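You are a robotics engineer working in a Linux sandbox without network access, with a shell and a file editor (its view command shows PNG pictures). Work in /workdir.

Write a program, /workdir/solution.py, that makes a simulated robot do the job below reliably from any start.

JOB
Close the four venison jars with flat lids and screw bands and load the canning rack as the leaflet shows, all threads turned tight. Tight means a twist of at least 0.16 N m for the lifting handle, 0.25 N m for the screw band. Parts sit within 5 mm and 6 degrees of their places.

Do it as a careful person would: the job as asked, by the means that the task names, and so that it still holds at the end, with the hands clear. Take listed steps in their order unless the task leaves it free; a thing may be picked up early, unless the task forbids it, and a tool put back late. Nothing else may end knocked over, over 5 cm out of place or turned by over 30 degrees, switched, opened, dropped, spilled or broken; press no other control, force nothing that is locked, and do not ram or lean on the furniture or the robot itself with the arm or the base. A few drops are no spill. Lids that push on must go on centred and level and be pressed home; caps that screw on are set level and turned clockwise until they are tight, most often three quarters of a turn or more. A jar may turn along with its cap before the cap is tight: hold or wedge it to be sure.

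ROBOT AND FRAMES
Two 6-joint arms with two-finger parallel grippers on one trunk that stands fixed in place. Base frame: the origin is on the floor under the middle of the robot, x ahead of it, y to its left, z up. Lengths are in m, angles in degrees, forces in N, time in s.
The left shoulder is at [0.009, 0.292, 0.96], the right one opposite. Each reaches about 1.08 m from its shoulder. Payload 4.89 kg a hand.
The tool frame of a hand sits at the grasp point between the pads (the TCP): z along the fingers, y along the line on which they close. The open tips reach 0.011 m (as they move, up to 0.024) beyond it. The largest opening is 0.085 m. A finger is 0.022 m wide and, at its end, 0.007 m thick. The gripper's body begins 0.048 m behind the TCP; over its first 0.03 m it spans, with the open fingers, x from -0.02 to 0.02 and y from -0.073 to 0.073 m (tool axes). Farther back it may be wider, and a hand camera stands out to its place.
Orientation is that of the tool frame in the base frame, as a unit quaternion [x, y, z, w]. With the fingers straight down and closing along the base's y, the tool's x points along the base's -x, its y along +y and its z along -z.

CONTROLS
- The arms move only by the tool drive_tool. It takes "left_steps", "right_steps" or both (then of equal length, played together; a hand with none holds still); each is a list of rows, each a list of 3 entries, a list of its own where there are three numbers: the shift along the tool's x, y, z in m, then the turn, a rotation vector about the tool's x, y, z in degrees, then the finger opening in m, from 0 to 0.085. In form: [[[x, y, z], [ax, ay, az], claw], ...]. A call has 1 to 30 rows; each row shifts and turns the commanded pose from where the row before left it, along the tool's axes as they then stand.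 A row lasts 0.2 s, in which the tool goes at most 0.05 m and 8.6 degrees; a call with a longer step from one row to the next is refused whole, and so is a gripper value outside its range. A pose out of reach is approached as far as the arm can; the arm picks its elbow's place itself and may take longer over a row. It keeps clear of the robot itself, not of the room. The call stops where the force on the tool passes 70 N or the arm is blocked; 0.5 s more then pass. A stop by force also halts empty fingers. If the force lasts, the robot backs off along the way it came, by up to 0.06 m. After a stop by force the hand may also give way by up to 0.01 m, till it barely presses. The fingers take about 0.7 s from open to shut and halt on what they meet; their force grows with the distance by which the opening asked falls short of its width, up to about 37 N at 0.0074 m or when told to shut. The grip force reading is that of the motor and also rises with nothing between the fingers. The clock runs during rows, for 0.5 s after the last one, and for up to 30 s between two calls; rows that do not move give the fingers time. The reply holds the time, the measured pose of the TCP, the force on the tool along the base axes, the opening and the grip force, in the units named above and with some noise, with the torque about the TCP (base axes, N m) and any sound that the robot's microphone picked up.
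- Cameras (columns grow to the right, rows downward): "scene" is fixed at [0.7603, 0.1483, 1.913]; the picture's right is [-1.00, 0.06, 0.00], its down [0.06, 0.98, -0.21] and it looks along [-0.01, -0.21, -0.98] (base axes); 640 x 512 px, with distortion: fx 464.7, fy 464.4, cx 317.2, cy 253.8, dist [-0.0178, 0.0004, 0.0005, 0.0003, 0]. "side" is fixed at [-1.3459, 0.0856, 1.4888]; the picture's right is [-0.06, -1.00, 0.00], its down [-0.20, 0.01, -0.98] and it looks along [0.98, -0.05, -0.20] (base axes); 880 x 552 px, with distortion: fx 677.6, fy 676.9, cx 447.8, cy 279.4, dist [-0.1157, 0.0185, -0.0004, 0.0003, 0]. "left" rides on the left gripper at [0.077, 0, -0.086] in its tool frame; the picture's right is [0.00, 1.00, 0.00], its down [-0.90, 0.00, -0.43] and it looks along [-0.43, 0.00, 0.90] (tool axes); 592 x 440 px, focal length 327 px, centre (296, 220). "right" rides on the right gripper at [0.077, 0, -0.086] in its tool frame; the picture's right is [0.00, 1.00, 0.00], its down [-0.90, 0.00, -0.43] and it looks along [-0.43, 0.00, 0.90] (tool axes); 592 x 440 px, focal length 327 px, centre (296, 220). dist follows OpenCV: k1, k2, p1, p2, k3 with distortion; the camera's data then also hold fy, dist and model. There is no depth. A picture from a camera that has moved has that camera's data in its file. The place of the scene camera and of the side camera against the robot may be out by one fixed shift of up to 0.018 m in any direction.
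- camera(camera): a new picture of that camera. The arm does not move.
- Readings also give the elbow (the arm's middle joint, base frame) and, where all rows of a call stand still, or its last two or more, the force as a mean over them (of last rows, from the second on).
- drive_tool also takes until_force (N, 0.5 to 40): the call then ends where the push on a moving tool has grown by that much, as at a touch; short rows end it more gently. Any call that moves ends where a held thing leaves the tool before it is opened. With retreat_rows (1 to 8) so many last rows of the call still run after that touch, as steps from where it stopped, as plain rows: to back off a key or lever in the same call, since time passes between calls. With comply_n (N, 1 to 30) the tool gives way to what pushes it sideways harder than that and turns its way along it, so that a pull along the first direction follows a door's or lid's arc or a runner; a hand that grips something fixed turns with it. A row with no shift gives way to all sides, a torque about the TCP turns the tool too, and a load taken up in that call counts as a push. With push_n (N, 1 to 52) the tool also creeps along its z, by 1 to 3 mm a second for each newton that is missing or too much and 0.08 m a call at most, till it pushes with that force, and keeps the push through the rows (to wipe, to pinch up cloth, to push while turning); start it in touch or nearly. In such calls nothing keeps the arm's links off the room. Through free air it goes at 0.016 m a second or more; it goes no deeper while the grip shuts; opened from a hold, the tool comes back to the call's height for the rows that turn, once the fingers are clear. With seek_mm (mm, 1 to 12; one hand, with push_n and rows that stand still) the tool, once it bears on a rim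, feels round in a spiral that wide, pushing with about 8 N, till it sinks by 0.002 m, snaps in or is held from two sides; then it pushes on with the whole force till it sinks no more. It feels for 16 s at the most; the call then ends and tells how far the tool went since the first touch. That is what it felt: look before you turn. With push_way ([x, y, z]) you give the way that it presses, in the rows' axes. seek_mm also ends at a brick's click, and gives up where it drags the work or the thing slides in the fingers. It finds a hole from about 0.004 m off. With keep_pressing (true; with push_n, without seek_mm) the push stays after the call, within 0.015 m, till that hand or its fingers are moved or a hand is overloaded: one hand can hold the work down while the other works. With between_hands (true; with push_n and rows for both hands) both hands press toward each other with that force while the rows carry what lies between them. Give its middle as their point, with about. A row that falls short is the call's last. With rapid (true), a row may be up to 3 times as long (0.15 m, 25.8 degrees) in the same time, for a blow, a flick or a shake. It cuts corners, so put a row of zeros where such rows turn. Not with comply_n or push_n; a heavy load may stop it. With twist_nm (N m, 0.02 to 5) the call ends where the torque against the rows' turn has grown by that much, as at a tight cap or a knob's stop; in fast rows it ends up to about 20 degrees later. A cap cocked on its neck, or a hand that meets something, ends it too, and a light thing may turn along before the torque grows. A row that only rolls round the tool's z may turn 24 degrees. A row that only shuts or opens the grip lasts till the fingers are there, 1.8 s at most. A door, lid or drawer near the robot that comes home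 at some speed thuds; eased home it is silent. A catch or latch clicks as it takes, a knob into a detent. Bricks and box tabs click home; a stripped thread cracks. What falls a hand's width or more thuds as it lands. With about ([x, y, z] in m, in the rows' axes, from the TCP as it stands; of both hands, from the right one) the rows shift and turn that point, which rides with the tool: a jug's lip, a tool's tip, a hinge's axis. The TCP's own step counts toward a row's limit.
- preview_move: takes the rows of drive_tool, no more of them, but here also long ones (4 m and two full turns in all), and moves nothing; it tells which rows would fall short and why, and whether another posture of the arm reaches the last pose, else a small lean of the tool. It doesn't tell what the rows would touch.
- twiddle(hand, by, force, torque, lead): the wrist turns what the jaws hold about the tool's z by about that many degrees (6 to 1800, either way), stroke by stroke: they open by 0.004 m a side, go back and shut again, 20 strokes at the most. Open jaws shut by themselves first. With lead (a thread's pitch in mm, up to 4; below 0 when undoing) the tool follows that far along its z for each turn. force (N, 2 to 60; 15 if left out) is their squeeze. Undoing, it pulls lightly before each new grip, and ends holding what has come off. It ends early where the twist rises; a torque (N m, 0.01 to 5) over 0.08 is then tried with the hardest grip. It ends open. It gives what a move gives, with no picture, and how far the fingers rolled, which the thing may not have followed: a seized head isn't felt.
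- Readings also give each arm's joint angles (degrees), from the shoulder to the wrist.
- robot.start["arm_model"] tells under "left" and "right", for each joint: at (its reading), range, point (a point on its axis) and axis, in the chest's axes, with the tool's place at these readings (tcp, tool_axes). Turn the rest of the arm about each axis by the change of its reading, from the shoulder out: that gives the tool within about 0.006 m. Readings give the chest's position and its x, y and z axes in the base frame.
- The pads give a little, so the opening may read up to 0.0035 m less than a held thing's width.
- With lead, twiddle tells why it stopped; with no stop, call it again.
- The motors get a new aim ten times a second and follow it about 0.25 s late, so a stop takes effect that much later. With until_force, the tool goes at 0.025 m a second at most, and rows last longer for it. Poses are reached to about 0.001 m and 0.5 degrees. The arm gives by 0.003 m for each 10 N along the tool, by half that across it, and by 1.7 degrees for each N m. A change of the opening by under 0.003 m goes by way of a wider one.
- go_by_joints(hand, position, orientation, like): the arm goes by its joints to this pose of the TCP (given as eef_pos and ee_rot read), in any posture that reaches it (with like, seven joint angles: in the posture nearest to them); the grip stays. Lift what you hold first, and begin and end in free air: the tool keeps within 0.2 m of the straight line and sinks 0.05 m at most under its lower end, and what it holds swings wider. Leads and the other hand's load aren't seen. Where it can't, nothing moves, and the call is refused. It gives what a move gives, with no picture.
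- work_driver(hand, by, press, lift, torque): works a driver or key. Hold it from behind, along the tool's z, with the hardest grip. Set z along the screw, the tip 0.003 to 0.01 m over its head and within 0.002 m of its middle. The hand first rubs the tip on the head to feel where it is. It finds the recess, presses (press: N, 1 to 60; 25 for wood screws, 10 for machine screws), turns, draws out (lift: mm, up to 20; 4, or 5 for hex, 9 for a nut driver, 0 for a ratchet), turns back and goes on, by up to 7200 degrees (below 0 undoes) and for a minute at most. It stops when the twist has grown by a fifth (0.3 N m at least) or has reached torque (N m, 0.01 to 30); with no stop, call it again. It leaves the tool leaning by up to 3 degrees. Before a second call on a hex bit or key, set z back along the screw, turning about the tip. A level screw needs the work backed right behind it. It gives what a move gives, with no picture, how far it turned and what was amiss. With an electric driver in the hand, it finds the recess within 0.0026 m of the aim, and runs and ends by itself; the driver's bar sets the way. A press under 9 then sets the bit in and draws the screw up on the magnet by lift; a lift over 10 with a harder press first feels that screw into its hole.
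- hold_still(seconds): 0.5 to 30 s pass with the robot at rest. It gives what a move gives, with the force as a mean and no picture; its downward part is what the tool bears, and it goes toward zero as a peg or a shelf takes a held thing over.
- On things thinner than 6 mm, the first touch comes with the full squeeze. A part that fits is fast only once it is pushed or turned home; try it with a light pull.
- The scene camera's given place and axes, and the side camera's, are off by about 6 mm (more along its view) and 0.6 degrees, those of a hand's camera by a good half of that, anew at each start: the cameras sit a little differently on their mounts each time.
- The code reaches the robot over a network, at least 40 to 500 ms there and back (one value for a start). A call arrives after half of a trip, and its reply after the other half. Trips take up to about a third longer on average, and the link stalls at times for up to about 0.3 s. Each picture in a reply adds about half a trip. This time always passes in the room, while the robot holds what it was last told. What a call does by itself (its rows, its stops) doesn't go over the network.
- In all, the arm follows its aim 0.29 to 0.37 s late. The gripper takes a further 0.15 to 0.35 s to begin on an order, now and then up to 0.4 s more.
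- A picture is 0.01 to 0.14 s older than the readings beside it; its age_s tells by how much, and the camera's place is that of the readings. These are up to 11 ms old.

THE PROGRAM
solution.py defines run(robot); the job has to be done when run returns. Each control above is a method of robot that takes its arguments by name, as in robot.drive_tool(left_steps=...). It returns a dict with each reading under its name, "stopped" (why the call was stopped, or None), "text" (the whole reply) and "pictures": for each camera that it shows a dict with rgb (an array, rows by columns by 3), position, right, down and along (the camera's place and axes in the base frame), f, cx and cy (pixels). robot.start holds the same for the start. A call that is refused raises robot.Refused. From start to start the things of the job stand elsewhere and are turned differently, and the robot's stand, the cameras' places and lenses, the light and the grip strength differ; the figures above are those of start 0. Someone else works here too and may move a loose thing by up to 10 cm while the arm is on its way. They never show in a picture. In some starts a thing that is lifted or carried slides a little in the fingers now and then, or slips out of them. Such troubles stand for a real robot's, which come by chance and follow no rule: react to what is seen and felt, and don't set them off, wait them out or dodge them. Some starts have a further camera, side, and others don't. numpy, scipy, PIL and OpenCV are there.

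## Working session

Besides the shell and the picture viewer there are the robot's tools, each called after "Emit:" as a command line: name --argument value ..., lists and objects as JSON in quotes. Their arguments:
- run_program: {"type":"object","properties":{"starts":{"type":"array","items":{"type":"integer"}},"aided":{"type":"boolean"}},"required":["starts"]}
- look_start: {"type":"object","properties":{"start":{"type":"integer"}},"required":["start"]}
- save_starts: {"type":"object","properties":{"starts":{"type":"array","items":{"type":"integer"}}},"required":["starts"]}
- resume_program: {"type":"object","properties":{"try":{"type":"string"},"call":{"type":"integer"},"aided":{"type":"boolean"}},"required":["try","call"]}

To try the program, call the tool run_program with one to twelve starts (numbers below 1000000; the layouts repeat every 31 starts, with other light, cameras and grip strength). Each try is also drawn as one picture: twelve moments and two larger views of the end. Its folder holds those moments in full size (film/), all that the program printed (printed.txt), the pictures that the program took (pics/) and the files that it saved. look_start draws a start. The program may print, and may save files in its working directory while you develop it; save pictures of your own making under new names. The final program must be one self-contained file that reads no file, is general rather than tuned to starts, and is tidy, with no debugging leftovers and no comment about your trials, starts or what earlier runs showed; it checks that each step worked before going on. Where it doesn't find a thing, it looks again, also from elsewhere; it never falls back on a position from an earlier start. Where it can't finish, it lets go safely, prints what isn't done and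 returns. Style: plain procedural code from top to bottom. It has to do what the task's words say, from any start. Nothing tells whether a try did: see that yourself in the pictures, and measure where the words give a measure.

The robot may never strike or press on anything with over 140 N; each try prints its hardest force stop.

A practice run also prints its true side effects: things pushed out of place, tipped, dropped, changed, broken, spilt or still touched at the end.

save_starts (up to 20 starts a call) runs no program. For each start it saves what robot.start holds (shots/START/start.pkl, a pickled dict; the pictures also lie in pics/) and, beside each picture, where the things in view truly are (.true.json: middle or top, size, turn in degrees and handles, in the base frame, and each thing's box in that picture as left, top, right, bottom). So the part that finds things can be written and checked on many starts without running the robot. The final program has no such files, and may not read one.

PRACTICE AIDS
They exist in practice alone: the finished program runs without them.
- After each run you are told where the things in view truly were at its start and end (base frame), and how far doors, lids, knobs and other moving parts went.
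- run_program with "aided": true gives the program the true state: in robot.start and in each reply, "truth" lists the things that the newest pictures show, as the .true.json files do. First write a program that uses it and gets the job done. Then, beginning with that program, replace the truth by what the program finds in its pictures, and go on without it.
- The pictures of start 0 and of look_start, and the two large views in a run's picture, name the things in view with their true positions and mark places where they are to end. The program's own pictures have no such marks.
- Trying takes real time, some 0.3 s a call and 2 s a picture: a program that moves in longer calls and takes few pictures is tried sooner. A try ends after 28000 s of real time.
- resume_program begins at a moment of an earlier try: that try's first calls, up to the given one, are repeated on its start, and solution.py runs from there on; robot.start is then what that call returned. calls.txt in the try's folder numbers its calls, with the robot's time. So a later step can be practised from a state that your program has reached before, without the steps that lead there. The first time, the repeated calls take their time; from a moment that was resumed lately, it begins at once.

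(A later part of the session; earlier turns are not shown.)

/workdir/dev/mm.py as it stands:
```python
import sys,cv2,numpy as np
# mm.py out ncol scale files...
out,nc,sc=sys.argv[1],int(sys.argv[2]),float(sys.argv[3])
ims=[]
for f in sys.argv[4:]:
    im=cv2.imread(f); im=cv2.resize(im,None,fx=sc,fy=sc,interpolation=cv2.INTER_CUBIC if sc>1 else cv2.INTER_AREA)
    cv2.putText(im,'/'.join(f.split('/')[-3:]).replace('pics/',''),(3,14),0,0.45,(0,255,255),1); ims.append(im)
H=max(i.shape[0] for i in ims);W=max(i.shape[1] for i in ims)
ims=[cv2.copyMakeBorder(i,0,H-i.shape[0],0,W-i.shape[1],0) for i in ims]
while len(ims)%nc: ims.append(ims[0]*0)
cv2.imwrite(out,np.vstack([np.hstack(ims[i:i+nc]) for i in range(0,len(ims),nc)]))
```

```bash
cd /workdir/runs/023_start2; ls | head -200 | tr '\n' ' '; echo; head -330 log.txt | cut -c1-230
```

```text
calls.txt film film.png log.txt pics printed.txt solution.py v001_scene_findrack.pkl v001_scene_findrack.png v002_right_findrack.pkl v002_right_findrack.png v003_right_calibrate.pkl v003_right_calibrate.png v004_right_calibrate.pkl v004_right_calibrate.png v005_right_calibrate.pkl v005_right_calibrate.png v006_right_calibrate.pkl v006_right_calibrate.png v007_right_calibrate.pkl v007_right_calibrate.png v008_right_calibrate.pkl v008_right_calibrate.png v009_left_calibrate.pkl v009_left_calibrate.png v010_left_calibrate.pkl v010_left_calibrate.png v011_left_calibrate.pkl v011_left_calibrate.png v012_left_calibrate.pkl v012_left_calibrate.png v013_left_calibrate.pkl v013_left_calibrate.png v014_left_calibrate.pkl v014_left_calibrate.png v015_right_survey.pkl v015_right_survey.png v016_right_survey.pkl v016_right_survey.png v017_right_survey.pkl v017_right_survey.png v018_right_survey.pkl v018_right_survey.png v019_right_survey.pkl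 v019_right_survey.png v020_right_survey.pkl v020_right_survey.png v021_left_survey.pkl v021_left_survey.png v022_left_survey.pkl v022_left_survey.png v023_left_survey.pkl v023_left_survey.png v024_left_survey.pkl v024_left_survey.png v025_left_survey.pkl v025_left_survey.png v026_left_survey.pkl v026_left_survey.png v027_left_pick.pkl v027_left_pick.png v028_left_pick.pkl v028_left_pick.png v029_left_checkrack.pkl v029_left_checkrack.png v030_left_insert.pkl v030_left_insert.png v031_left_loadjar.pkl v031_left_loadjar.png v032_left_pick.pkl v032_left_pick.png v033_left_pick.pkl v033_left_pick.png v034_left_checkrack.pkl v034_left_checkrack.png v035_left_insert.pkl v035_left_insert.png v036_left_loadjar.pkl v036_left_loadjar.png v037_left_pick.pkl v037_left_pick.png v038_left_pick.pkl v038_left_pick.png v039_left_checkrack.pkl v039_left_checkrack.png v040_left_insert.pkl v040_left_insert.png v041_left_loadjar.pkl v041_left_loadjar.png v042_left_pick.pkl v042_left_pick.png v043_left_pick.pkl v043_left_pick.png v044_left_checkrack.pkl v044_left_checkrack.png v045_left_checkrack.pkl v045_left_checkrack.png v046_left_insert.pkl v046_left_insert.png v047_left_loadjar.pkl v047_left_loadjar.png v048_right_pick.pkl v048_right_pick.png v049_right_survey.pkl v049_right_survey.png v050_right_survey.pkl v050_right_survey.png v051_right_pick.pkl v051_right_pick.png v052_right_survey.pkl v052_right_survey.png v053_right_survey.pkl v053_right_survey.png v054_right_pick.pkl v054_right_pick.png v055_right_pick.pkl v055_right_pick.png v056_right_cover.pkl v056_right_cover.png v057_right_insert.pkl v057_right_insert.png v058_right_cover.pkl v058_right_cover.png v059_right_pick.pkl v059_right_pick.png v060_right_pick.pkl v060_right_pick.png v061_right_cover.pkl v061_right_cover.png v062_right_insert.pkl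 v062_right_insert.png v063_right_cover.pkl v063_right_cover.png v064_right_pick.pkl v064_right_pick.png v065_right_pick.pkl v065_right_pick.png v066_right_cover.pkl v066_right_cover.png v067_right_insert.pkl v067_right_insert.png v068_right_cover.pkl v068_right_cover.png v069_right_pick.pkl v069_right_pick.png v070_right_pick.pkl v070_right_pick.png v071_right_survey.pkl v071_right_survey.png v072_right_survey.pkl v072_right_survey.png v073_right_pick.pkl v073_right_pick.png v074_right_pick.pkl v074_right_pick.png v075_right_survey.pkl v075_right_survey.png v076_right_survey.pkl v076_right_survey.png v077_right_pick.pkl v077_right_pick.png v078_right_pick.pkl v078_right_pick.png v079_right_survey.pkl v079_right_survey.png v080_right_survey.pkl v080_right_survey.png v081_right_pick.pkl v081_right_pick.png v082_right_pick.pkl v082_right_pick.png v083_right_survey.pkl v083_right_survey.png v084_right_survey.pkl v084_right_survey.png v085_right_pick.pkl v085_right_pick.png v086_right_pick.pkl v086_right_pick.png v087_right_survey.pkl v087_right_survey.png v088_right_survey.pkl v088_right_survey.png v089_right_pick.pkl v089_right_pick.png v090_right_pick.pkl v090_right_pick.png v091_right_survey.pkl v091_right_survey.png v092_right_survey.pkl v092_right_survey.png v093_right_pick.pkl v093_right_pick.png v094_right_pick.pkl v094_right_pick.png v095_right_survey.pkl v095_right_survey.png v096_right_survey.pkl v096_right_survey.png v097_right_pick.pkl 
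[6.0 6] look v001_scene_findrack
[12.7 12] look v002_right_findrack
[18.4 17] look v003_right_calibrate
[21.7 20] look v004_right_calibrate
[24.7 24] look v005_right_calibrate
[30.1 29] look v006_right_calibrate
[32.5 32] look v007_right_calibrate
[35.7 35] look v008_right_calibrate
[35.7 36]   again rack -> rack [ 0.583  -0.0192  0.9437] az -180 tilt 0.0 e 0.71 c 1.00 err [-2.  -3.2  5.7] ttilt 0 moved [-0.   0.6  0. ]
[35.7 36] calibrate True rack [ 0.5846 -0.0163  0.9443] az -180 tilt 0.0 e 0.68 c 1.00 err [-0.4 -0.3  6.3] ttilt 0 [-0.0017 -0.0018 -0.0006 -0.093  -0.2776 -0.1535]
[46.8 44] look v009_left_calibrate
[50.0 47] look v010_left_calibrate
[53.1 50] look v011_left_calibrate
[58.5 55] look v012_left_calibrate
[61.1 58] look v013_left_calibrate
[64.3 61] look v014_left_calibrate
[64.3 61]   again rack -> rack [ 0.5865 -0.0142  0.946 ] az -180 tilt 0.0 e 0.72 c 1.00 err [1.5 1.8 8. ] ttilt 0 moved [1.9 2.1 1.7]
[64.3 61] calibrate True rack [ 0.5847 -0.0164  0.9434] az -180 tilt 0.0 e 0.70 c 1.00 err [-0.3 -0.4  5.4] ttilt 0 [0.0014 0.0022 0.0028 0.1328 0.1094 0.1433]
[74.5 69] look v015_right_survey
[76.3 71] look v016_right_survey
[83.8 81] look v017_right_survey
[85.8 83] look v018_right_survey
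[85.8 90]   scan band [ 0.747  -0.0988  0.9336] az -91 tilt 5.5 e 0.43 c 0.61 err [-11.  -12.8  11.6] ttilt 0
[85.8 90]   scan band [ 0.6692 -0.2001  0.9207] az -117 tilt 1.2 e 0.67 c 0.75 err [ 0.2 -0.1 -1.3] ttilt 0
[85.8 90]   scan band [ 0.7125 -0.2748  0.9207] az -171 tilt 2.1 e 0.70 c 1.00 err [ 0.5 -0.8 -1.3] ttilt 0
[101.5 104] look v019_right_survey
[103.3 106] look v020_right_survey
[103.3 116]   scan lid [ 0.937  -0.1924  0.9325] az -52 tilt 0.8 e 0.64 c 1.00 err [ 0.  -0.4  0.5] ttilt 0
[103.3 116]   scan lid [ 0.8727 -0.2524  0.9326] az -43 tilt 1.2 e 0.66 c 1.00 err [-0.3 -0.4  0.6] ttilt 0
[103.3 116]   scan lid [ 0.8141 -0.1893  0.9334] az -11 tilt 1.6 e 0.67 c 1.00 err [ 0.1 -0.3  1.4] ttilt 0
[103.3 116]   scan lid [ 0.8784 -0.1295  0.9328] az -17 tilt 0.9 e 0.71 c 1.00 err [ 0.4 -0.5  0.8] ttilt 0
[103.3 119]   scan band [ 0.6724 -0.1983  0.9125] az 0 tilt 1.5 e 0.41 c 0.78 err [ 3.4  1.7 -9.5] ttilt 0
[103.3 119]   scan band [ 0.7123 -0.2739  0.9226] az 76 tilt 1.9 e 0.66 c 1.00 err [0.3 0.1 0.6] ttilt 0
[103.3 119]   scan band [ 0.7755 -0.3514  0.9217] az 117 tilt 1.8 e 0.68 c 1.00 err [-0.5 -0.4 -0.3] ttilt 0
[130.1 140] look v021_left_survey
[132.0 142] look v022_left_survey
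[132.0 150]   scan band [ 0.7587 -0.0864  0.9209] az 98 tilt 0.7 e 0.70 c 1.00 err [ 0.7 -0.4 -1.1] ttilt 0
[132.0 155]   scan bowl [0.7921 0.2241 1.0319] az -1 tilt 3.5 e 0.54 c 1.00 err [ 0.1 -2.9 55.9] ttilt 0
[132.0 155]   scan bowl [0.7919 0.224  1.0398] az 85 tilt 1.9 e 0.65 c 1.00 err [-0.1 -3.  63.8] ttilt 0
[150.3 166] look v023_left_survey
[152.2 168] look v024_left_survey
[152.2 172]   scan jar [0.4857 0.1357 0.959 ] az -153 tilt 3.7 e 0.49 c 0.86 err [-2.3 -1.3 -1. ] ttilt 0
[152.2 172]   scan jar [0.5581 0.2902 0.9585] az 28 tilt 0.2 e 0.53 c 0.96 err [-0.9  0.2 -1.5] ttilt 0
[152.2 175]   scan lid [0.5604 0.2872 1.0006] az -84 tilt 1.6 e 0.40 c 0.89 err [-317.6  416.2   68.6] ttilt 0
[152.2 175]   scan lid [0.4109 0.2137 0.9146] az -20 tilt 2.8 e 0.41 c 0.90 err [-403.1  402.7  -17.4] ttilt 0
[152.2 178]   scan handle [0.6446 0.1355 0.9217] az -47 tilt 91.3 e 0.69 c 1.00 err [-0.4 -0.5 -1.3] ttilt 90
[166.1 188] look v025_left_survey
[168.1 191] look v026_left_survey
[168.1 197]   scan jar [0.559  0.2906 0.9585] az -112 tilt 0.2 e 0.44 c 0.77 err [ 0.   0.6 -1.5] ttilt 0
[168.1 197]   scan jar [0.4059 0.2126 0.9592] az -103 tilt 0.3 e 0.52 c 0.95 err [-0.1 -0.4 -0.8] ttilt 0
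[168.1 197]   scan jar [0.4874 0.1367 0.9595] az 171 tilt 0.4 e 0.53 c 0.99 err [-0.6 -0.3 -0.5] ttilt 0
[168.1 197]   scan jar [0.3824 0.0737 0.9584] az -18 tilt 0.2 e 0.55 c 0.97 err [-0.6 -0.3 -1.6] ttilt 0
[168.1 206] STEP #56 loading a jar 0 [0, 0, 0, 0] loose bababababohajajajajalililililili
[187.6 219] look v027_left_pick
[187.6 219]   again jar -> jar [0.4878 0.1365 0.9591] az -180 tilt 0.0 e 0.54 c 0.93 err [-0.2 -0.5 -0.9] ttilt 0 moved [ 0.4 -0.2 -0.4]
[198.3]   #65 touch<pick left {'until_force': 6} [0.4881, 0.1364, 0.9835] F [-0.8, 0.0, -0.7] M [0.01, 0.02, -0.03] w 0.0852 
[198.3 228] look v028_left_pick
[198.3 229]   again jar -> jar [0.4878 0.1365 0.9596] az -180 tilt 0.0 e 0.49 c 0.75 err [-0.2 -0.5 -0.4] ttilt 0 moved [0.  0.  0.5]
[201.2 231]   grip 0.0 0.0601 26.6
[208.1 241] look v029_left_checkrack
[208.1 242]   again rack -> rack [ 0.5845 -0.0166  0.9434] az -180 tilt 0.0 e 0.70 c 1.00 err [-0.5 -0.6  5.4] ttilt 0 moved [-0.3 -0.2  0. ]
[214.3 253] look v030_left_insert
[214.3 255]   load jar [ 0.6497 -0.0113  1.0126] az 132 tilt 0.4 e 0.00 c 0.00 err [-0.3 -0.3 -0.4] ttilt 0 tool [ 0.3 -0.2 24.5]
[226.2]   #80 touch<insert left {'until_force': 3} [0.6492, -0.013, 0.9897] F [0.2, -0.4, -2.1] M [0.0, 0.03, -0.01] w 0.0601 row 18 (left hand): the force on the tool changed by as muc
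[230.7 275] look v031_left_loadjar
[230.7 276]   again jar -> jar [ 0.649  -0.0135  0.9649] az -180 tilt 0.0 e 0.52 c 0.94 err [-0.  -0.5 -1.1] ttilt 0 moved [-0.4  0.1 -0.4]
[230.7 276] STEP #84 loading a jar 1 [1, 0, 0, 0] loose bababababohajajajalililililili
[236.4 281] look v032_left_pick
[236.4 282]   again jar -> jar [0.3827 0.0736 0.959 ] az -180 tilt 0.0 e 0.55 c 0.93 err [-0.3 -0.4 -1. ] ttilt 0 moved [ 0.3 -0.1  0.6]
[243.4]   #90 touch<pick left {'until_force': 6} [0.3827, 0.0743, 0.9809] F [0.4, 0.2, -0.2] M [-0.02, -0.01, 0.05] w 0.0852 
[243.4 287] look v033_left_pick
[243.4 288]   again jar -> jar [0.3829 0.0737 0.9591] az -180 tilt 0.0 e 0.47 c 0.79 err [-0.1 -0.3 -0.9] ttilt 0 moved [0.2 0.1 0.1]
[246.4 291]   grip 0.0 0.06 26.8
[253.4 301] look v034_left_checkrack
[253.4 301]   again rack -> rack [ 0.5844 -0.0164  0.9434] az -180 tilt 0.0 e 0.71 c 1.00 err [-0.6 -0.4  5.4] ttilt 0 moved [-0.1  0.2  0. ]
[259.9 310] look v035_left_insert
[259.9 312]   load jar [ 0.588  -0.0811  1.0097] az -163 tilt 1.0 e 0.00 c 0.00 err [ 1.  -0.1 -2.3] ttilt 0 tool [-1.3 -0.2 23.9]
[271.3]   #105 touch<insert left {'until_force': 3} [0.5871, -0.0811, 0.988] F [-0.4, -0.7, -3.8] M [0.02, -0.01, -0.01] w 0.06 row 18 (left hand): the force on the tool changed by as muc
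[275.8 331] look v036_left_loadjar
[275.8 332]   again jar -> jar [ 0.588  -0.0815  0.9649] az -180 tilt 0.0 e 0.52 c 0.91 err [ 0.  -0.5 -1.1] ttilt 0 moved [ 0.7 -0.2 -0.5]
[275.8 332] STEP #109 loading a jar 2 [1, 1, 0, 0] loose bababababohajajalililililili
[282.3 339] look v037_left_pick
[282.3 340]   again jar -> jar [0.4062 0.2126 0.9592] az -180 tilt 0.0 e 0.57 c 0.86 err [ 0.2 -0.4 -0.8] ttilt 0 moved [ 0.2 -0.1  0. ]
[293.2]   #118 touch<pick left {'until_force': 6} [0.406, 0.2121, 0.9823] F [0.5, -0.8, -0.1] M [0.04, -0.01, -0.02] w 0.0853 
[293.2 349] look v038_left_pick
[293.2 349]   again jar -> jar [0.4064 0.2123 0.9594] az -180 tilt 0.0 e 0.48 c 0.72 err [ 0.4 -0.7 -0.6] ttilt 0 moved [ 0.2 -0.2  0.2]
[296.2 352]   grip 0.0 0.0601 26.8
[303.6 361] look v039_left_checkrack
[303.6 362]   again rack -> rack [ 0.5844 -0.0165  0.9434] az -180 tilt 0.0 e 0.56 c 1.00 err [-0.6 -0.5  5.4] ttilt 0 moved [ 0.  -0.1 -0.1]
[310.1 369] look v040_left_insert
[310.1 371]   load jar [0.5777 0.0481 1.0119] az -175 tilt 0.2 e 0.00 c 0.00 err [ 0.7  0.1 -1.1] ttilt 0 tool [-0.2 -0.1 23.3]
[320.7]   #133 touch<insert left {'until_force': 3} [0.58, 0.049, 0.9888] F [0.1, 0.3, -3.1] M [0.0, -0.01, -0.01] w 0.0601 row 17 (left hand): the force on the tool changed by as muc
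[324.9 385] look v041_left_loadjar
[324.9 385]   again jar -> jar [0.581  0.0486 0.9644] az -180 tilt 0.0 e 0.50 c 0.88 err [ 0.  -0.4 -1.6] ttilt 0 moved [-0.4  0.2 -0.9]
[324.9 385] STEP #137 loading a jar 3 [1, 1, 1, 0] loose bababababohajalililililili
[330.6 389] look v042_left_pick
[330.6 389]   again jar -> jar [0.5589 0.2898 0.9591] az -180 tilt 0.0 e 0.54 c 0.91 err [-0.1 -0.2 -0.9] ttilt 0 moved [-0.1 -0.8  0.6]
[339.3]   #144 touch<pick left {'until_force': 6} [0.5575, 0.2905, 0.981] F [0.0, 1.2, -1.7] M [0.01, 0.01, 0.0] w 0.0853 
[339.3 394] look v043_left_pick
[339.3 394]   again jar -> jar [0.5587 0.2897 0.9592] az -180 tilt 0.0 e 0.50 c 0.75 err [-0.3 -0.3 -0.8] ttilt 0 moved [-0.2 -0.1  0.1]
[342.3 396]   grip 0.0 0.0598 26.6
[349.6 403] look v044_left_checkrack
[349.6 403]   again rack -> None 
[353.9 407] look v045_left_checkrack
[353.9 408]   again rack -> rack [ 0.5847 -0.0168  0.9436] az -180 tilt 0.0 e 0.41 c 1.00 err [-0.3 -0.8  5.6] ttilt 0 moved [ 0.3 -0.3  0.2]
[360.6 413] look v046_left_insert
[360.6 415]   load jar [ 0.5214 -0.021   1.0118] az -122 tilt 0.6 e 0.00 c 0.00 err [ 0.4  1.  -2.2] ttilt 0 tool [-1.6 -0.1 23.3]
[372.1]   #161 touch<insert left {'until_force': 3} [0.5191, -0.0197, 0.9878] F [0.3, -1.3, -1.7] M [-0.01, 0.0, 0.0] w 0.0598 row 18 (left hand): the force on the tool changed by as muc
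[376.4 429] look v047_left_loadjar
[376.4 430]   again jar -> jar [ 0.5193 -0.0183  0.9645] az -180 tilt 0.0 e 0.53 c 0.86 err [ 0.3  0.7 -1.5] ttilt 0 moved [-0.5  1.5 -0.8]
[376.4 430] STEP #165 laying a lid 0 [1, 1, 1, 1] loose bababababohalililililili
[392.6 441] look v048_right_pick
[392.6 441]   again lid -> None 
[392.6 441] PRINT While laying a lid: a lid is no longer where it was.
[400.4 446] look v049_right_survey
[402.2 448] look v050_right_survey
[402.2 459] STEP #177 laying a lid 0 [1, 1, 1, 1] loose bababababohalilililili
[415.8 468] look v051_right_pick
[415.8 468]   again lid -> None 
[415.8 468] PRINT While laying a lid: a lid is no longer where it was.
[422.0 475] look v052_right_survey
[423.8 478] look v053_right_survey
[423.8 487]   scan handle [0.6453 0.1355 0.9218] az -47 tilt 90.3 e 0.66 c 1.00 err [ 0.3 -0.5 -1.2] ttilt 90
[423.8 487] STEP #186 laying a lid 0 [1, 1, 1, 1] loose bababababohalililili
[441.5 504] look v054_right_pick
[441.5 504]   again lid -> lid [ 0.8783 -0.1293  0.9337] az -180 tilt 0.0 e 0.76 c 1.00 err [ 0.3 -0.3  1.7] ttilt 0 moved [-0.1  0.3  0.9]
[448.5]   #192 touch<pick right {'until_force': 6} [0.8785, -0.1294, 0.9545] F [0.0, -0.9, -0.6] M [0.03, 0.02, -0.02] w 0.0684 
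[448.5 512] look v055_right_pick
[448.5 512]   again lid -> lid [ 0.8788 -0.1295  0.9338] az -180 tilt 0.0 e 0.70 c 1.00 err [ 0.8 -0.5  1.8] ttilt 0 moved [ 0.4 -0.2  0. ]
[451.2 516]   grip 0.0 0.0536 26.9
[459.6 528] look v056_right_cover
[459.6 530]   load lid [ 0.5901 -0.0095  1.0541] az 51 tilt 0.4 e 0.00 c 0.00 err [0.1 0.5 1.1] ttilt 1 tool [-8.6 -0.1 19.3]
[459.6 530]   again jar -> jar [ 0.649  -0.0131  0.9648] az -180 tilt 0.0 e 0.56 c 0.98 err [-0.  -0.1 -1.2] ttilt 0 moved [-0.7  0.7 -0.6]
[466.0 541] look v057_right_insert
[466.0 542]   load lid [ 0.6487 -0.0122  1.0354] az 126 tilt 0.5 e 0.00 c 0.00 err [ 0.7 -0.2  1.4] ttilt 1 tool [-8.4 -0.1 19.2]
< truncated lines 138-168 >
...1]   #266 touch<insert right {'until_force': 3} [0.5816, 0.0483, 1.0337] F [-0.7, 0.0, -0.3] M [-0.01, -0.02, 0.04] w 0.0545 row 11 (right hand): the force on the tool changed by as mu
[572.9 672] look v068_right_cover
[572.9 672]   again lid -> lid [0.5813 0.0488 1.0124] az -180 tilt 0.0 e 0.73 c 1.00 err [ 0.3 -0.2  1.4] ttilt 0 moved [ 0.3 -0.2  1.5]
[572.9 672] STEP #269 laying a lid 3 [2, 2, 2, 1] loose bababababohali
[580.8 679] look v069_right_pick
[580.8 680]   again lid -> lid [ 0.9373 -0.1921  0.9337] az -180 tilt 0.0 e 0.71 c 1.00 err [ 0.3 -0.1  1.7] ttilt 0 moved [0.2 0.3 1.2]
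[587.8]   #275 touch<pick right {'until_force': 6} [0.9394, -0.1931, 0.9565] F [0.3, 0.3, -0.2] M [0.02, -0.02, 0.02] w 0.0682 
[587.8 685] look v070_right_pick
[587.8 685]   again lid -> lid [ 0.9377 -0.1923  0.9338] az -180 tilt 0.0 e 0.70 c 1.00 err [ 0.7 -0.3  1.8] ttilt 0 moved [ 0.4 -0.2  0.1]
[590.8]   #277 grip<g right {} [0.9388, -0.1934, 0.9553] F [0.7, -0.9, 0.3] M [0.0, 0.0, -0.01] w 0.0 row 1 (right hand): the held thing left the tool; the comma
[590.8 687]   grip 0.0 0.0 21.5
[590.8 687] PRINT While laying a lid: the fingers did not close on the lid.
[599.0 693] look v071_right_survey
[600.9 695] look v072_right_survey
[600.9 703]   scan lid [ 0.7618 -0.0882  0.9346] az 130 tilt 6.0 e 0.41 c 0.62 err [112.8 -75.2 -76.4] ttilt 0
[600.9 703]   scan lid [ 0.9188 -0.2305  0.9223] az -29 tilt 1.6 e 0.64 c 1.00 err [-0.2 -0.5  0.3] ttilt 0
[600.9 705]   scan band [ 0.7753 -0.3512  0.9222] az 34 tilt 2.2 e 0.65 c 1.00 err [-0.7 -0.2  0.2] ttilt 0
[600.9 709] STEP #285 laying a lid 3 [2, 2, 2, 1] loose bababababohalili
[620.9 719] look v073_right_pick
[620.9 720]   again lid -> lid [ 0.9189 -0.2301  0.9237] az -180 tilt 0.0 e 0.67 c 1.00 err [-0.1 -0.1  1.7] ttilt 0 moved [0.1 0.4 1.4]
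[631.8]   #294 touch<pick right {'until_force': 6} [0.9195, -0.2296, 0.9497] F [0.5, 0.6, 1.2] M [-0.04, 0.03, -0.01] w 0.0683 row 12 (right hand): the force on the tool changed by as mu
[631.8 727] look v074_right_pick
[631.8 727]   again lid -> lid [ 0.9201 -0.2308  0.9236] az -180 tilt 0.0 e 0.67 c 1.00 err [0.1 0.2 1.6] ttilt 0 moved [ 1.2 -0.7 -0.2]
[634.6 729]   grip 0.0 0.0 17.6
[634.6 729] PRINT While laying a lid: the fingers did not close on the lid.
[643.6 737] look v075_right_survey
[645.4 739] look v076_right_survey
[645.4 747]   scan lid [ 0.7612 -0.0882  0.9323] az 131 tilt 3.4 e 0.45 c 0.48 err [112.2 -75.2 -78.7] ttilt 0
[645.4 747]   scan lid [ 0.9127 -0.2383  0.9233] az 43 tilt 0.9 e 0.65 c 1.00 err [-0.3 -0.3  1.3] ttilt 0
[645.4 749]   scan band [ 0.6846 -0.1994  0.9393] az -160 tilt 5.6 e 0.41 c 0.96 err [15.6  0.6 17.3] ttilt 0
[645.4 749]   scan band [ 0.7752 -0.351   0.9221] az 60 tilt 2.2 e 0.64 c 1.00 err [-0.8  0.   0.1] ttilt 0
[645.4 754] STEP #304 laying a lid 3 [2, 2, 2, 1] loose bababababohalili
[665.9 762] look v077_right_pick
[665.9 762]   again lid -> lid [ 0.9129 -0.2383  0.9237] az -180 tilt 0.0 e 0.67 c 1.00 err [-0.1 -0.3  1.7] ttilt 0 moved [ 0.2 -0.   0.4]
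[676.3]   #313 touch<pick right {'until_force': 6} [0.9122, -0.2383, 0.9511] F [-0.2, 0.1, -0.4] M [0.08, 0.0, 0.0] w 0.0683 row 12 (right hand): the force on the tool changed by as mu
[676.3 768] look v078_right_pick
[676.3 768]   again lid -> lid [ 0.9135 -0.2385  0.9241] az -180 tilt 0.0 e 0.65 c 1.00 err [ 0.5 -0.5  2.1] ttilt 0 moved [ 0.6 -0.2  0.3]
[676.3 768] PRINT While laying a lid: the lid is not between the fingers.
[684.5 773] look v079_right_survey
[686.4 774] look v080_right_survey
[686.4 778]   scan jar [ 0.9008 -0.0044  0.9713] az 147 tilt 96.9 e 0.41 c 0.67 err [251.8   8.6   5.3] ttilt 0
[686.4 781]   scan lid [ 0.7841 -0.1101  1.0033] az -40 tilt 10.4 e 0.41 c 0.85 err [135.1 -97.1  -7.7] ttilt 0
[686.4 781]   scan lid [ 0.7614 -0.0886  0.9325] az 142 tilt 3.1 e 0.45 c 0.50 err [112.4 -75.6 -78.5] ttilt 0
[686.4 781]   scan lid [ 0.9129 -0.2384  0.9241] az 80 tilt 0.7 e 0.65 c 1.00 err [-0.1 -0.4  2.1] ttilt 0
[686.4 782]   scan band [ 0.7757 -0.3511  0.9224] az 43 tilt 2.3 e 0.63 c 1.00 err [-0.3 -0.1  0.4] ttilt 0
[686.4 786] STEP #322 laying a lid 3 [2, 2, 2, 1] loose bababababohajalilili
[703.7 795] look v081_right_pick
[703.7 795]   again lid -> lid [ 0.9131 -0.2383  0.924 ] az -180 tilt 0.0 e 0.68 c 1.00 err [ 0.1 -0.3  2. ] ttilt 0 moved [ 0.2  0.1 -0.1]
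[714.4]   #331 touch<pick right {'until_force': 6} [0.9127, -0.2374, 0.9499] F [0.0, 1.1, 1.5] M [0.1, -0.03, -0.06] w 0.0683 row 12 (right hand): the force on the tool changed by as mu
[714.4 803] look v082_right_pick
[714.4 804]   again lid -> lid [ 0.9137 -0.2382  0.9241] az -180 tilt 0.0 e 0.64 c 1.00 err [ 0.7 -0.2  2.1] ttilt 0 moved [0.6 0.1 0. ]
[716.9 805]   grip 0.0 0.0 16.8
[716.9 805] PRINT While laying a lid: the fingers did not close on the lid.
[725.5 812] look v083_right_survey
[727.3 814] look v084_right_survey
[727.3 818]   scan jar [ 0.9004 -0.0044  0.9703] az 147 tilt 97.2 e 0.41 c 0.67 err [251.4   8.6   4.3] ttilt 0
[727.3 821]   scan lid [ 0.9261 -0.22    0.9233] az 52 tilt 1.6 e 0.66 c 1.00 err [0.1 0.  1.3] ttilt 0
[727.3 824]   scan band [ 0.7753 -0.3513  0.9215] az 39 tilt 2.4 e 0.63 c 1.00 err [-0.7 -0.3 -0.5] ttilt 0
[727.3 828]   scan handle [ 0.7432 -0.3622  0.9179] az 136 tilt 94.6 e 0.41 c 0.49 err [  98.2 -498.2   -5.1] ttilt 90
[727.3 829] STEP #341 laying a lid 3 [2, 2, 2, 1] loose bababababohahajalilili
[747.6 842] look v085_right_pick
[747.6 842]   again lid -> lid [ 0.9261 -0.2197  0.9238] az -180 tilt 0.0 e 0.68 c 1.00 err [0.1 0.3 1.8] ttilt 0 moved [-0.   0.2  0.5]
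[754.9]   #347 touch<pick right {'until_force': 6} [0.9257, -0.22, 0.949] F [0.6, -0.5, 0.6] M [0.09, -0.04, -0.05] w 0.0683 row 12 (right hand): the force on the tool changed by as mu
[754.9 850] look v086_right_pick
[754.9 850]   again lid -> lid [ 0.9275 -0.22    0.9237] az -180 tilt 0.0 e 0.72 c 1.00 err [ 0.5 -0.   1.7] ttilt 0 moved [ 1.3 -0.3 -0.1]
[757.2 853]   grip 0.0 0.0 17.0
[757.2 853] PRINT While laying a lid: the fingers did not close on the lid.
[766.0 861] look v087_right_survey
[767.8 864] look v088_right_survey
[767.8 873]   scan lid [ 0.7608 -0.0881  0.9317] az 138 tilt 4.5 e 0.43 c 0.57 err [111.8 -75.1 -79.3] ttilt 0
[767.8 873]   scan lid [ 0.9368 -0.2088  0.9229] az 9 tilt 0.5 e 0.68 c 1.00 err [-0.2  0.2  0.9] ttilt 0
[767.8 875]   scan band [ 0.6838 -0.1985  0.9394] az -164 tilt 7.4 e 0.44 c 1.00 err [14.8  1.5 17.4] ttilt 0
[767.8 875]   scan band [ 0.7754 -0.3509  0.9224] az 65 tilt 2.4 e 0.67 c 1.00 err [-0.6  0.1  0.4] ttilt 0
[767.8 881] STEP #357 laying a lid 3 [2, 2, 2, 1] loose bababababohahajalilili
[790.9 901] look v089_right_pick
[790.9 901]   again lid -> lid [ 0.9367 -0.2087  0.9237] az -180 tilt 0.0 e 0.68 c 1.00 err [-0.3  0.3  1.7] ttilt 0 moved [-0.1  0.   0.8]
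[798.0]   #363 touch<pick right {'until_force': 6} [0.9372, -0.2083, 0.9492] F [-2.2, 0.4, 5.2] M [0.12, -0.01, 0.05] w 0.0689 
[798.0 908] look v090_right_pick
[798.0 908]   again lid -> lid [ 0.9393 -0.2086  0.9239] az -180 tilt 0.0 e 0.74 c 1.00 err [ 0.3 -0.6  1.9] ttilt 0 moved [2.5 0.2 0.2]
[801.4 912]   grip 0.0 0.0247 24.6
[801.4 912] PRINT While laying a lid: the fingers did not close on the lid.
[810.5 922] look v091_right_survey
[812.3 924] look v092_right_survey
[812.3 932]   scan jar [0.8669 0.0391 0.9457] az 159 tilt 95.2 e 0.40 c 0.62 err [217.9  52.1 -20.3] ttilt 0
[812.3 938]   scan lid [ 0.7603 -0.0875  0.9299] az 140 tilt 3.9 e 0.41 c 0.59 err [111.3 -74.5 -81.1] ttilt 0
[812.3 938]   scan lid [ 0.9518 -0.1969  0.9246] az -130 tilt 8.3 e 0.67 c 1.00 err [ 0.8  0.1 -0.4] ttilt 10
[812.3 940]   scan band [ 0.7755 -0.3512  0.9217] az 55 tilt 2.6 e 0.64 c 1.00 err [-0.5 -0.2 -0.3] ttilt 0
[812.3 940]   scan band [ 0.6685 -0.1995  0.9215] az 5 tilt 0.9 e 0.66 c 1.00 err [-0.5  0.5 -0.5] ttilt 0
[812.3 945] STEP #373 laying a lid 3 [2, 2, 2, 1] loose bababababohahajajalilili
[839.3 966] look v093_right_pick
[839.3 966]   again lid -> lid [ 0.9515 -0.1967  0.9265] az -130 tilt 8.3 e 0.70 c 1.00 err [0.5 0.3 1.5] ttilt 10 moved [-0.3  0.2  1.9]
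[847.4]   #380 touch<pick right {'until_force': 6} [0.9509, -0.1922, 0.9544] F [-0.2, -1.1, 2.1] M [0.05, -0.05, -0.02] w 0.0684 row 12 (right hand): the force on the tool changed by as mu
[847.4 974] look v094_right_pick
[847.4 974]   again lid -> lid [ 0.9519 -0.197   0.9268] az -130 tilt 8.3 e 0.68 c 1.00 err [0.9 0.  1.8] ttilt 10 moved [ 0.3 -0.2  0.3]
[847.4 974] PRINT While laying a lid: the lid is not between the fingers.
[855.7 983] look v095_right_survey
[857.5 985] look v096_right_survey
[857.5 994]   scan lid [ 0.7608 -0.088   0.9315] az 148 tilt 3.7 e 0.42 c 0.67 err [111.8 -75.  -79.5] ttilt 0
[857.5 994]   scan lid [ 0.9515 -0.1969  0.9255] az -133 tilt 8.7 e 0.67 c 1.00 err [-0.5  0.1  0.5] ttilt 10
[857.5 996]   scan band [ 0.7755 -0.3509  0.9223] az 57 tilt 2.8 e 0.65 c 1.00 err [-0.5  0.1  0.3] ttilt 0
[857.5 996]   scan band [ 0.669  -0.1998  0.9226] az -17 tilt 1.3 e 0.67 c 1.00 err [-0.   0.2  0.6] ttilt 0
[857.5 1001] STEP #389 laying a lid 3 [2, 2, 2, 1] loose bababababohahajajalilili
[881.3 1022] look v097_right_pick
[881.3 1022]   again lid -> lid [ 0.9517 -0.1969  0.9265] az -133 tilt 8.7 e 0.71 c 1.00 err [-0.3  0.1  1.5] ttilt 10 moved [0.2 0.  1.1]
[891.9]   #398 touch<pick right {'until_force': 6} [0.9542, -0.1943, 0.9532] F [-1.4, 0.0, -1.0] M [-0.01, 0.01, -0.05] w 0.0677 row 12 (right hand): the force on the tool changed by as mu
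[891.9 1033] look v098_right_pick
[891.9 1033]   again lid -> lid [ 0.9543 -0.1971  0.9265] az -133 tilt 8.7 e 0.68 c 1.00 err [ 0.3 -0.1  1.5] ttilt 10 moved [ 2.6 -0.2  0. ]
[891.9 1033] PRINT While laying a lid: the lid is not between the fingers.
[900.7 1043] look v099_right_survey
[902.5 1045] look v100_right_survey
[902.5 1054]   scan lid [ 0.7601 -0.0873  0.9298] az 148 tilt 3.8 e 0.41 c 0.63 err [111.1 -74.3 -81.2] ttilt 0
[902.5 1054]   scan lid [ 0.9545 -0.1955  0.9246] az -129 tilt 8.7 e 0.65 c 1.00 err [ 0.5  0.5 -0.4] ttilt 10
[902.5 1055]   scan band [ 0.7754 -0.3508  0.9222] az 49 tilt 2.5 e 0.63 c 1.00 err [-0.6  0.2  0.2] ttilt 0
[902.5 1055]   scan band [ 0.6689 -0.1996  0.9223] az 1 tilt 1.0 e 0.64 c 1.00 err [-0.1  0.4  0.3] ttilt 0
[902.5 1060] STEP #407 laying a lid 3 [2, 2, 2, 1] loose bababababohahajajalilili
[923.1 1076] look v101_right_pick
[923.1 1076]   again lid -> lid [ 0.9545 -0.1956  0.9263] az -129 tilt 8.7 e 0.70 c 1.00 err [0.5 0.4 1.3] ttilt 10 moved [ 0.  -0.1  1.7]
[933.8]   #416 touch<pick right {'until_force': 6} [0.9561, -0.1916, 0.9552] F [-0.6, -0.2, 1.2] M [0.04, 0.01, -0.06] w 0.0679 row 12 (right hand): the force on the tool changed by as mu
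[933.8 1087] look v102_right_pick
[933.8 1087]   again lid -> lid [ 0.9553 -0.1956  0.9267] az -129 tilt 8.7 e 0.68 c 1.00 err [0.3 0.4 1.7] ttilt 9 moved [0.8 0.  0.4]
[933.8 1087] PRINT While laying a lid: the lid is not between the fingers.
[942.4 1094] look v103_right_survey
[944.2 1097] look v104_right_survey
[944.2 1104]   scan lid [ 0.7606 -0.0879  0.9309] az 146 tilt 3.9 e 0.41 c 0.59 err [111.6 -74.9 -80.1] ttilt 0
[944.2 1104]   scan lid [ 0.9551 -0.1959  0.925 ] az -127 tilt 9.0 e 0.65 c 1.00 err [0.1 0.1 0. ] ttilt 10
[944.2 1106]   scan band [ 0.6688 -0.1996  0.9222] az 40 tilt 0.7 e 0.63 c 1.00 err [-0.2  0.4  0.2] ttilt 0
[944.2 1106]   scan band [ 0.7756 -0.3507  0.9228] az 39 tilt 2.3 e 0.64 c 1.00 err [-0.4  0.3  0.8] ttilt 0
[944.2 1112] STEP #425 laying a lid 3 [2, 2, 2, 1] loose bababababohahajajalilili
[965.9 1129] look v105_right_pick
[965.9 1129]   again lid -> lid [ 0.9552 -0.1959  0.9264] az -127 tilt 9.0 e 0.68 c 1.00 err [0.2 0.1 1.4] ttilt 10 moved [ 0.2 -0.   1.4]
[976.3]   #434 touch<pick right {'until_force': 6} [0.9561, -0.1908, 0.9552] F [-0.6, -0.6, 0.5] M [0.07, 0.0, -0.02] w 0.0678 row 12 (right hand): the force on the tool changed by as mu
[976.3 1139] look v106_right_pick
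[976.3 1139]   again lid -> lid [ 0.9561 -0.1962  0.9266] az -127 tilt 9.0 e 0.69 c 1.00 err [ 0.1 -0.2  1.6] ttilt 9 moved [ 0.9 -0.3  0.2]
[976.3 1139] PRINT While laying a lid: the lid is not between the fingers.
[985.6 1148] look v107_right_survey
[987.4 1150] look v108_right_survey
[987.4 1159]   scan lid [ 0.7604 -0.0876  0.9306] az 147 tilt 4.0 e 0.42 c 0.66 err [111.4 -74.6 -80.4] ttilt 0
[987.4 1159]   scan lid [ 0.9554 -0.1962  0.9256] az -130 tilt 8.9 e 0.64 c 1.00 err [-0.6 -0.2  0.6] ttilt 10
[987.4 1160]   scan band [ 0.7754 -0.3507  0.9227] az 38 tilt 2.4 e 0.64 c 1.00 err [-0.6  0.3  0.7] ttilt 0
[987.4 1165] STEP #444 laying a lid 3 [2, 2, 2, 1] loose bababababohahajajalilili
[1008.7 1176] look v109_right_pick
[1008.7 1176]   again lid -> lid [ 0.9556 -0.1964  0.9266] az -130 tilt 8.9 e 0.68 c 1.00 err [-0.4 -0.4  1.6] ttilt 10 moved [ 0.2 -0.1  1. ]
[1019.3]   #453 touch<pick right {'until_force': 6} [0.957, -0.191, 0.955] F [-0.3, 0.7, 0.3] M [0.06, -0.02, -0.09] w 0.068 row 12 (right hand): the force on the tool changed by as mu
[1019.3 1184] look v110_right_pick
[1019.3 1184]   again lid -> lid [ 0.9558 -0.1962  0.9266] az -130 tilt 8.9 e 0.68 c 1.00 err [-0.2 -0.2  1.6] ttilt 9 moved [ 0.2  0.2 -0. ]
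[1019.3 1184] PRINT While laying a lid: the lid is not between the fingers.
[1028.5 1190] look v111_right_survey
[1030.4 1192] look v112_right_survey
[1030.4 1202]   scan lid [ 0.7603 -0.0877  0.9306] az 142 tilt 4.1 e 0.42 c 0.60 err [111.3 -74.7 -80.4] ttilt 0
[1030.4 1202]   scan lid [ 0.9557 -0.1963  0.9248] az -129 tilt 8.6 e 0.66 c 1.00 err [-0.3 -0.3 -0.2] ttilt 10
[1030.4 1204]   scan band [ 0.7752 -0.3513  0.9214] az 63 tilt 1.9 e 0.65 c 1.00 err [-0.8 -0.3 -0.6] ttilt 0
[1030.4 1204]   scan band [ 0.6684 -0.1997  0.9217] az -35 tilt 1.0 e 0.69 c 1.00 err [-0.6  0.3 -0.3] ttilt 0
[1030.4 1208] STEP #463 laying a lid 3 [2, 2, 2, 1] loose bababababohahajajalilili
[1052.3 1220] look v113_right_pick
[1052.3 1221]   again lid -> lid [ 0.9558 -0.1962  0.9263] az -129 tilt 8.6 e 0.68 c 1.00 err [-0.2 -0.2  1.3] ttilt 10 moved [0.1 0.1 1.5]
[1062.8]   #472 touch<pick right {'until_force': 6} [0.956, -0.1922, 0.9566] F [-2.5, 1.0, -0.6] M [0.02, 0.03, -0.07] w 0.0682 row 12 (right hand): the force on the tool changed by as mu
[1062.8 1227] look v114_right_pick
[1062.8 1227]   again lid -> lid [ 0.9561 -0.1962  0.9269] az -129 tilt 8.6 e 0.68 c 1.00 err [ 0.1 -0.2  1.9] ttilt 10 moved [ 0.3 -0.   0.6]
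[1062.8 1227] PRINT While laying a lid: the lid is not between the fingers.
[1071.3 1231] look v115_right_survey
[1073.2 1232] look v116_right_survey
[1073.2 1247]   scan lid [ 0.7603 -0.0878  0.9299] az 143 tilt 3.6 e 0.42 c 0.58 err [111.3 -74.8 -81.1] ttilt 0
[1073.2 1247]   scan lid [ 0.9559 -0.1964  0.9245] az -128 tilt 8.2 e 0.65 c 1.00 err [-0.1 -0.4 -0.5] ttilt 10
[1073.2 1249]   scan band [ 0.7753 -0.3516  0.9212] az 47 tilt 2.2 e 0.65 c 1.00 err [-0.7 -0.6 -0.8] ttilt 0
[1073.2 1249]   scan band [ 0.6688 -0.1998  0.9219] az -0 tilt 0.9 e 0.65 c 1.00 err [-0.2  0.2 -0.1] ttilt 0
```

View /workdir/runs/023_start2/film.png

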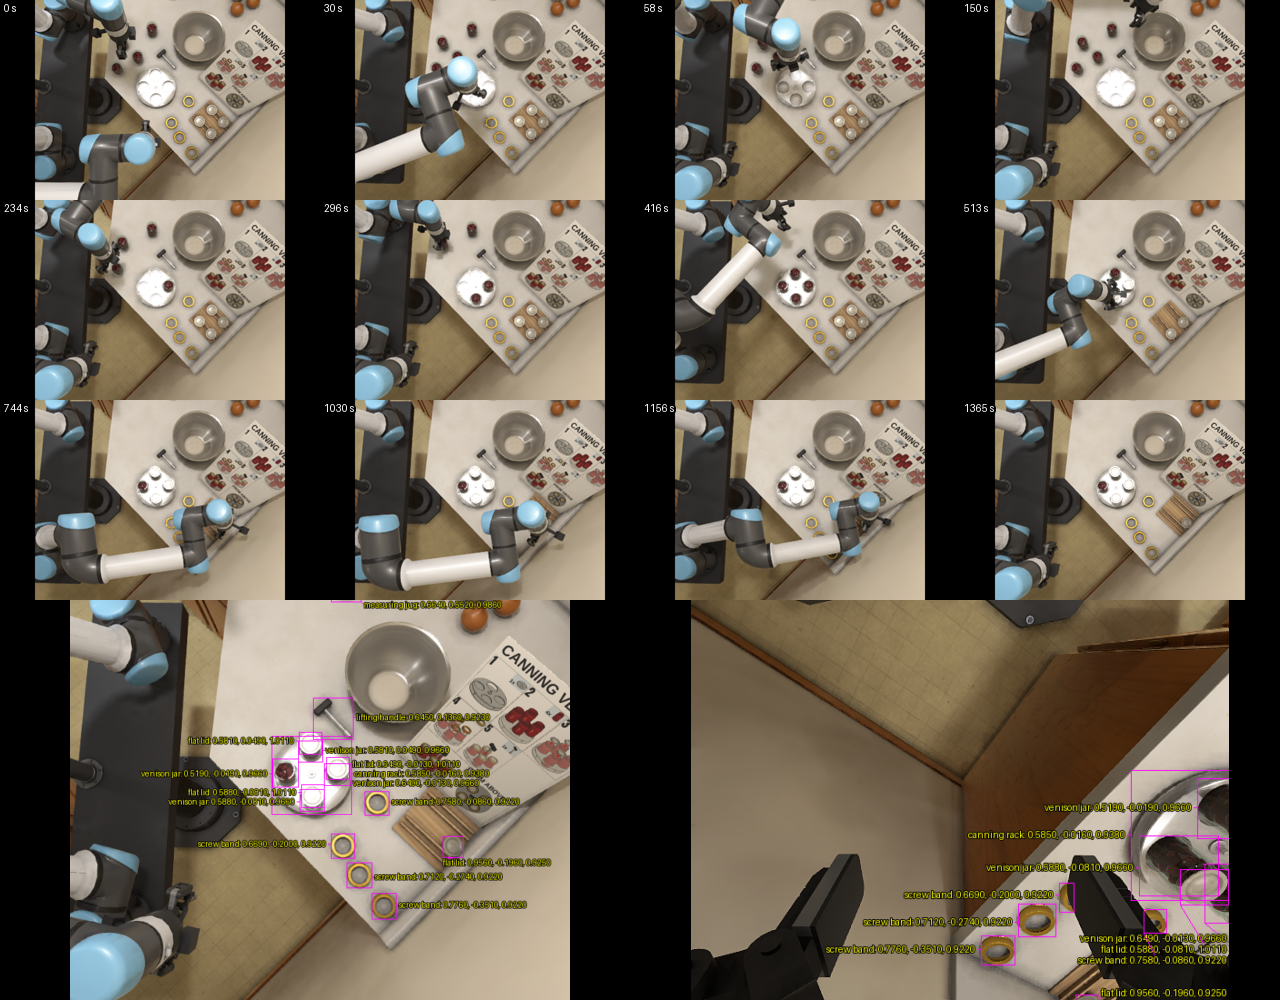

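```bash
cd /workdir/runs/023_start2; python ../../dev/mm.py /tmp/a.png 3 0.8 v054_right_pick.png v055_right_pick.png v069_right_pick.png v070_right_pick.png v071_right_survey.png v074_right_pick.png; sed -n 138,170p log.txt | cut -c1-200; cat ../../dev/p/aided.py | sed -n 1,400p | grep -n "lid" | head -40
```

```text
[477.9 558]   again lid -> lid [ 0.6488 -0.0127  1.0124] az -180 tilt 0.0 e 0.70 c 1.00 err [-0.2  0.3  1.4] ttilt 0 moved [-0.2  0.3  1.6]
[477.9 558] STEP #212 laying a lid 1 [2, 1, 1, 1] loose bababababohalilili
[484.8 564] look v059_right_pick
[484.8 564]   again lid -> lid [ 0.8142 -0.1895  0.9338] az -180 tilt 0.0 e 0.76 c 1.00 err [ 0.2 -0.5  1.8] ttilt 0 moved [ 0.1 -0.1  0.4]
[495.4]   #221 touch<pick right {'until_force': 6} [0.8151, -0.1905, 0.9559] F [-0.6, 1.0, 0.2] M [0.02, 0.0, 0.02] w 0.0688 
[495.4 575] look v060_right_pick
[495.4 576]   again lid -> lid [ 0.8146 -0.1893  0.9339] az -180 tilt 0.0 e 0.70 c 1.00 err [ 0.6 -0.3  1.9] ttilt 0 moved [0.3 0.2 0.1]
[498.2 579]   grip 0.0 0.0537 27.2
[506.7 591] look v061_right_cover
[506.7 592]   load lid [ 0.5272 -0.0771  1.0528] az -122 tilt 0.7 e 0.00 c 0.00 err [ 0.2 -0.1  0.8] ttilt 1 tool [-10.3  -0.3  19.8]
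[506.7 593]   again jar -> jar [ 0.5879 -0.0811  0.9646] az -180 tilt 0.0 e 0.52 c 1.00 err [-0.1 -0.1 -1.4] ttilt 0 moved [ 0.1  0.6 -0.7]
[513.4 602] look v062_right_insert
[513.4 603]   load lid [ 0.589  -0.082   1.0372] az -137 tilt 0.4 e 0.00 c 0.00 err [ 0.  -0.   1.2] ttilt 1 tool [-10.2  -0.3  19.8]
[521.2]   #237 touch<insert right {'until_force': 3} [0.5893, -0.0819, 1.0349] F [-0.1, 1.0, 0.4] M [0.02, 0.01, 0.0] w 0.0537 row 10 (right hand): the force on the tool changed by as mu
[524.0 618] look v063_right_cover
[524.0 618]   again lid -> lid [ 0.5884 -0.081   1.0123] az -180 tilt 0.0 e 0.68 c 1.00 err [ 0.4 -0.   1.3] ttilt 0 moved [0.5 0.  1.4]
[524.0 618] STEP #240 laying a lid 2 [2, 2, 1, 1] loose bababababohalili
[531.4 625] look v064_right_pick
[531.4 625]   again lid -> lid [ 0.8728 -0.252   0.9337] az -180 tilt 0.0 e 0.71 c 1.00 err [-0.2 -0.   1.7] ttilt 0 moved [0.1 0.4 1.1]
[542.0]   #249 touch<pick right {'until_force': 6} [0.8736, -0.253, 0.9549] F [0.8, 0.8, 0.0] M [-0.02, 0.03, -0.01] w 0.0681 
[542.0 635] look v065_right_pick
[542.0 635]   again lid -> lid [ 0.8733 -0.2523  0.9338] az -180 tilt 0.0 e 0.71 c 1.00 err [ 0.3 -0.3  1.8] ttilt 0 moved [ 0.4 -0.3  0.1]
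[544.6 638]   grip 0.0 0.0545 26.7
[554.0 649] look v066_right_cover
[554.0 651]   load lid [0.5216 0.0521 1.0546] az -77 tilt 0.7 e 0.00 c 0.00 err [0.6 0.1 1.6] ttilt 1 tool [-9.2 -0.1 18.8]
[554.0 651]   again jar -> jar [0.581  0.049  0.9652] az -180 tilt 0.0 e 0.56 c 1.00 err [-0.   0.  -0.8] ttilt 0 moved [-0.7  0.9 -0.2]
[561.0 658] look v067_right_insert
[561.0 659]   load lid [0.5805 0.0485 1.0358] az -137 tilt 1.3 e 0.00 c 0.00 err [0.5 0.5 0.8] ttilt 1 tool [-9.4 -0.1 19.1]
[570.1]   #266 touch<insert right {'until_force': 3} [0.5816, 0.0483, 1.0337] F [-0.7, 0.0, -0.3] M [-0.01, -0.02, 0.04] w 0.0545 row 11 (right hand): the force on the tool changed by as mu
[572.9 672] look v068_right_cover
[572.9 672]   again lid -> lid [0.5813 0.0488 1.0124] az -180 tilt 0.0 e 0.73 c 1.00 err [ 0.3 -0.2  1.4] ttilt 0 moved [ 0.3 -0.2  1.5]
[572.9 672] STEP #269 laying a lid 3 [2, 2, 2, 1] loose bababababohali
[580.8 679] look v069_right_pick
199:    rack = dict(things(T, "rack")[0]); bot["jars"] = things(T, "jar"); lids = things(T, "lid"); bands = things(T, "band"); H = things(T, "handle")[0]
200:    print([len(x) for x in (bot["jars"], lids, bands)])
209:    for k, t in enumerate(lids):
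210:        lean = fetch("lid", np.array(t["centre"]), 0.054, 0.072, -0.002)
211:        jars[k] = put("lid", jars[k], lean, 1.012, 0.003, 0.068)
```

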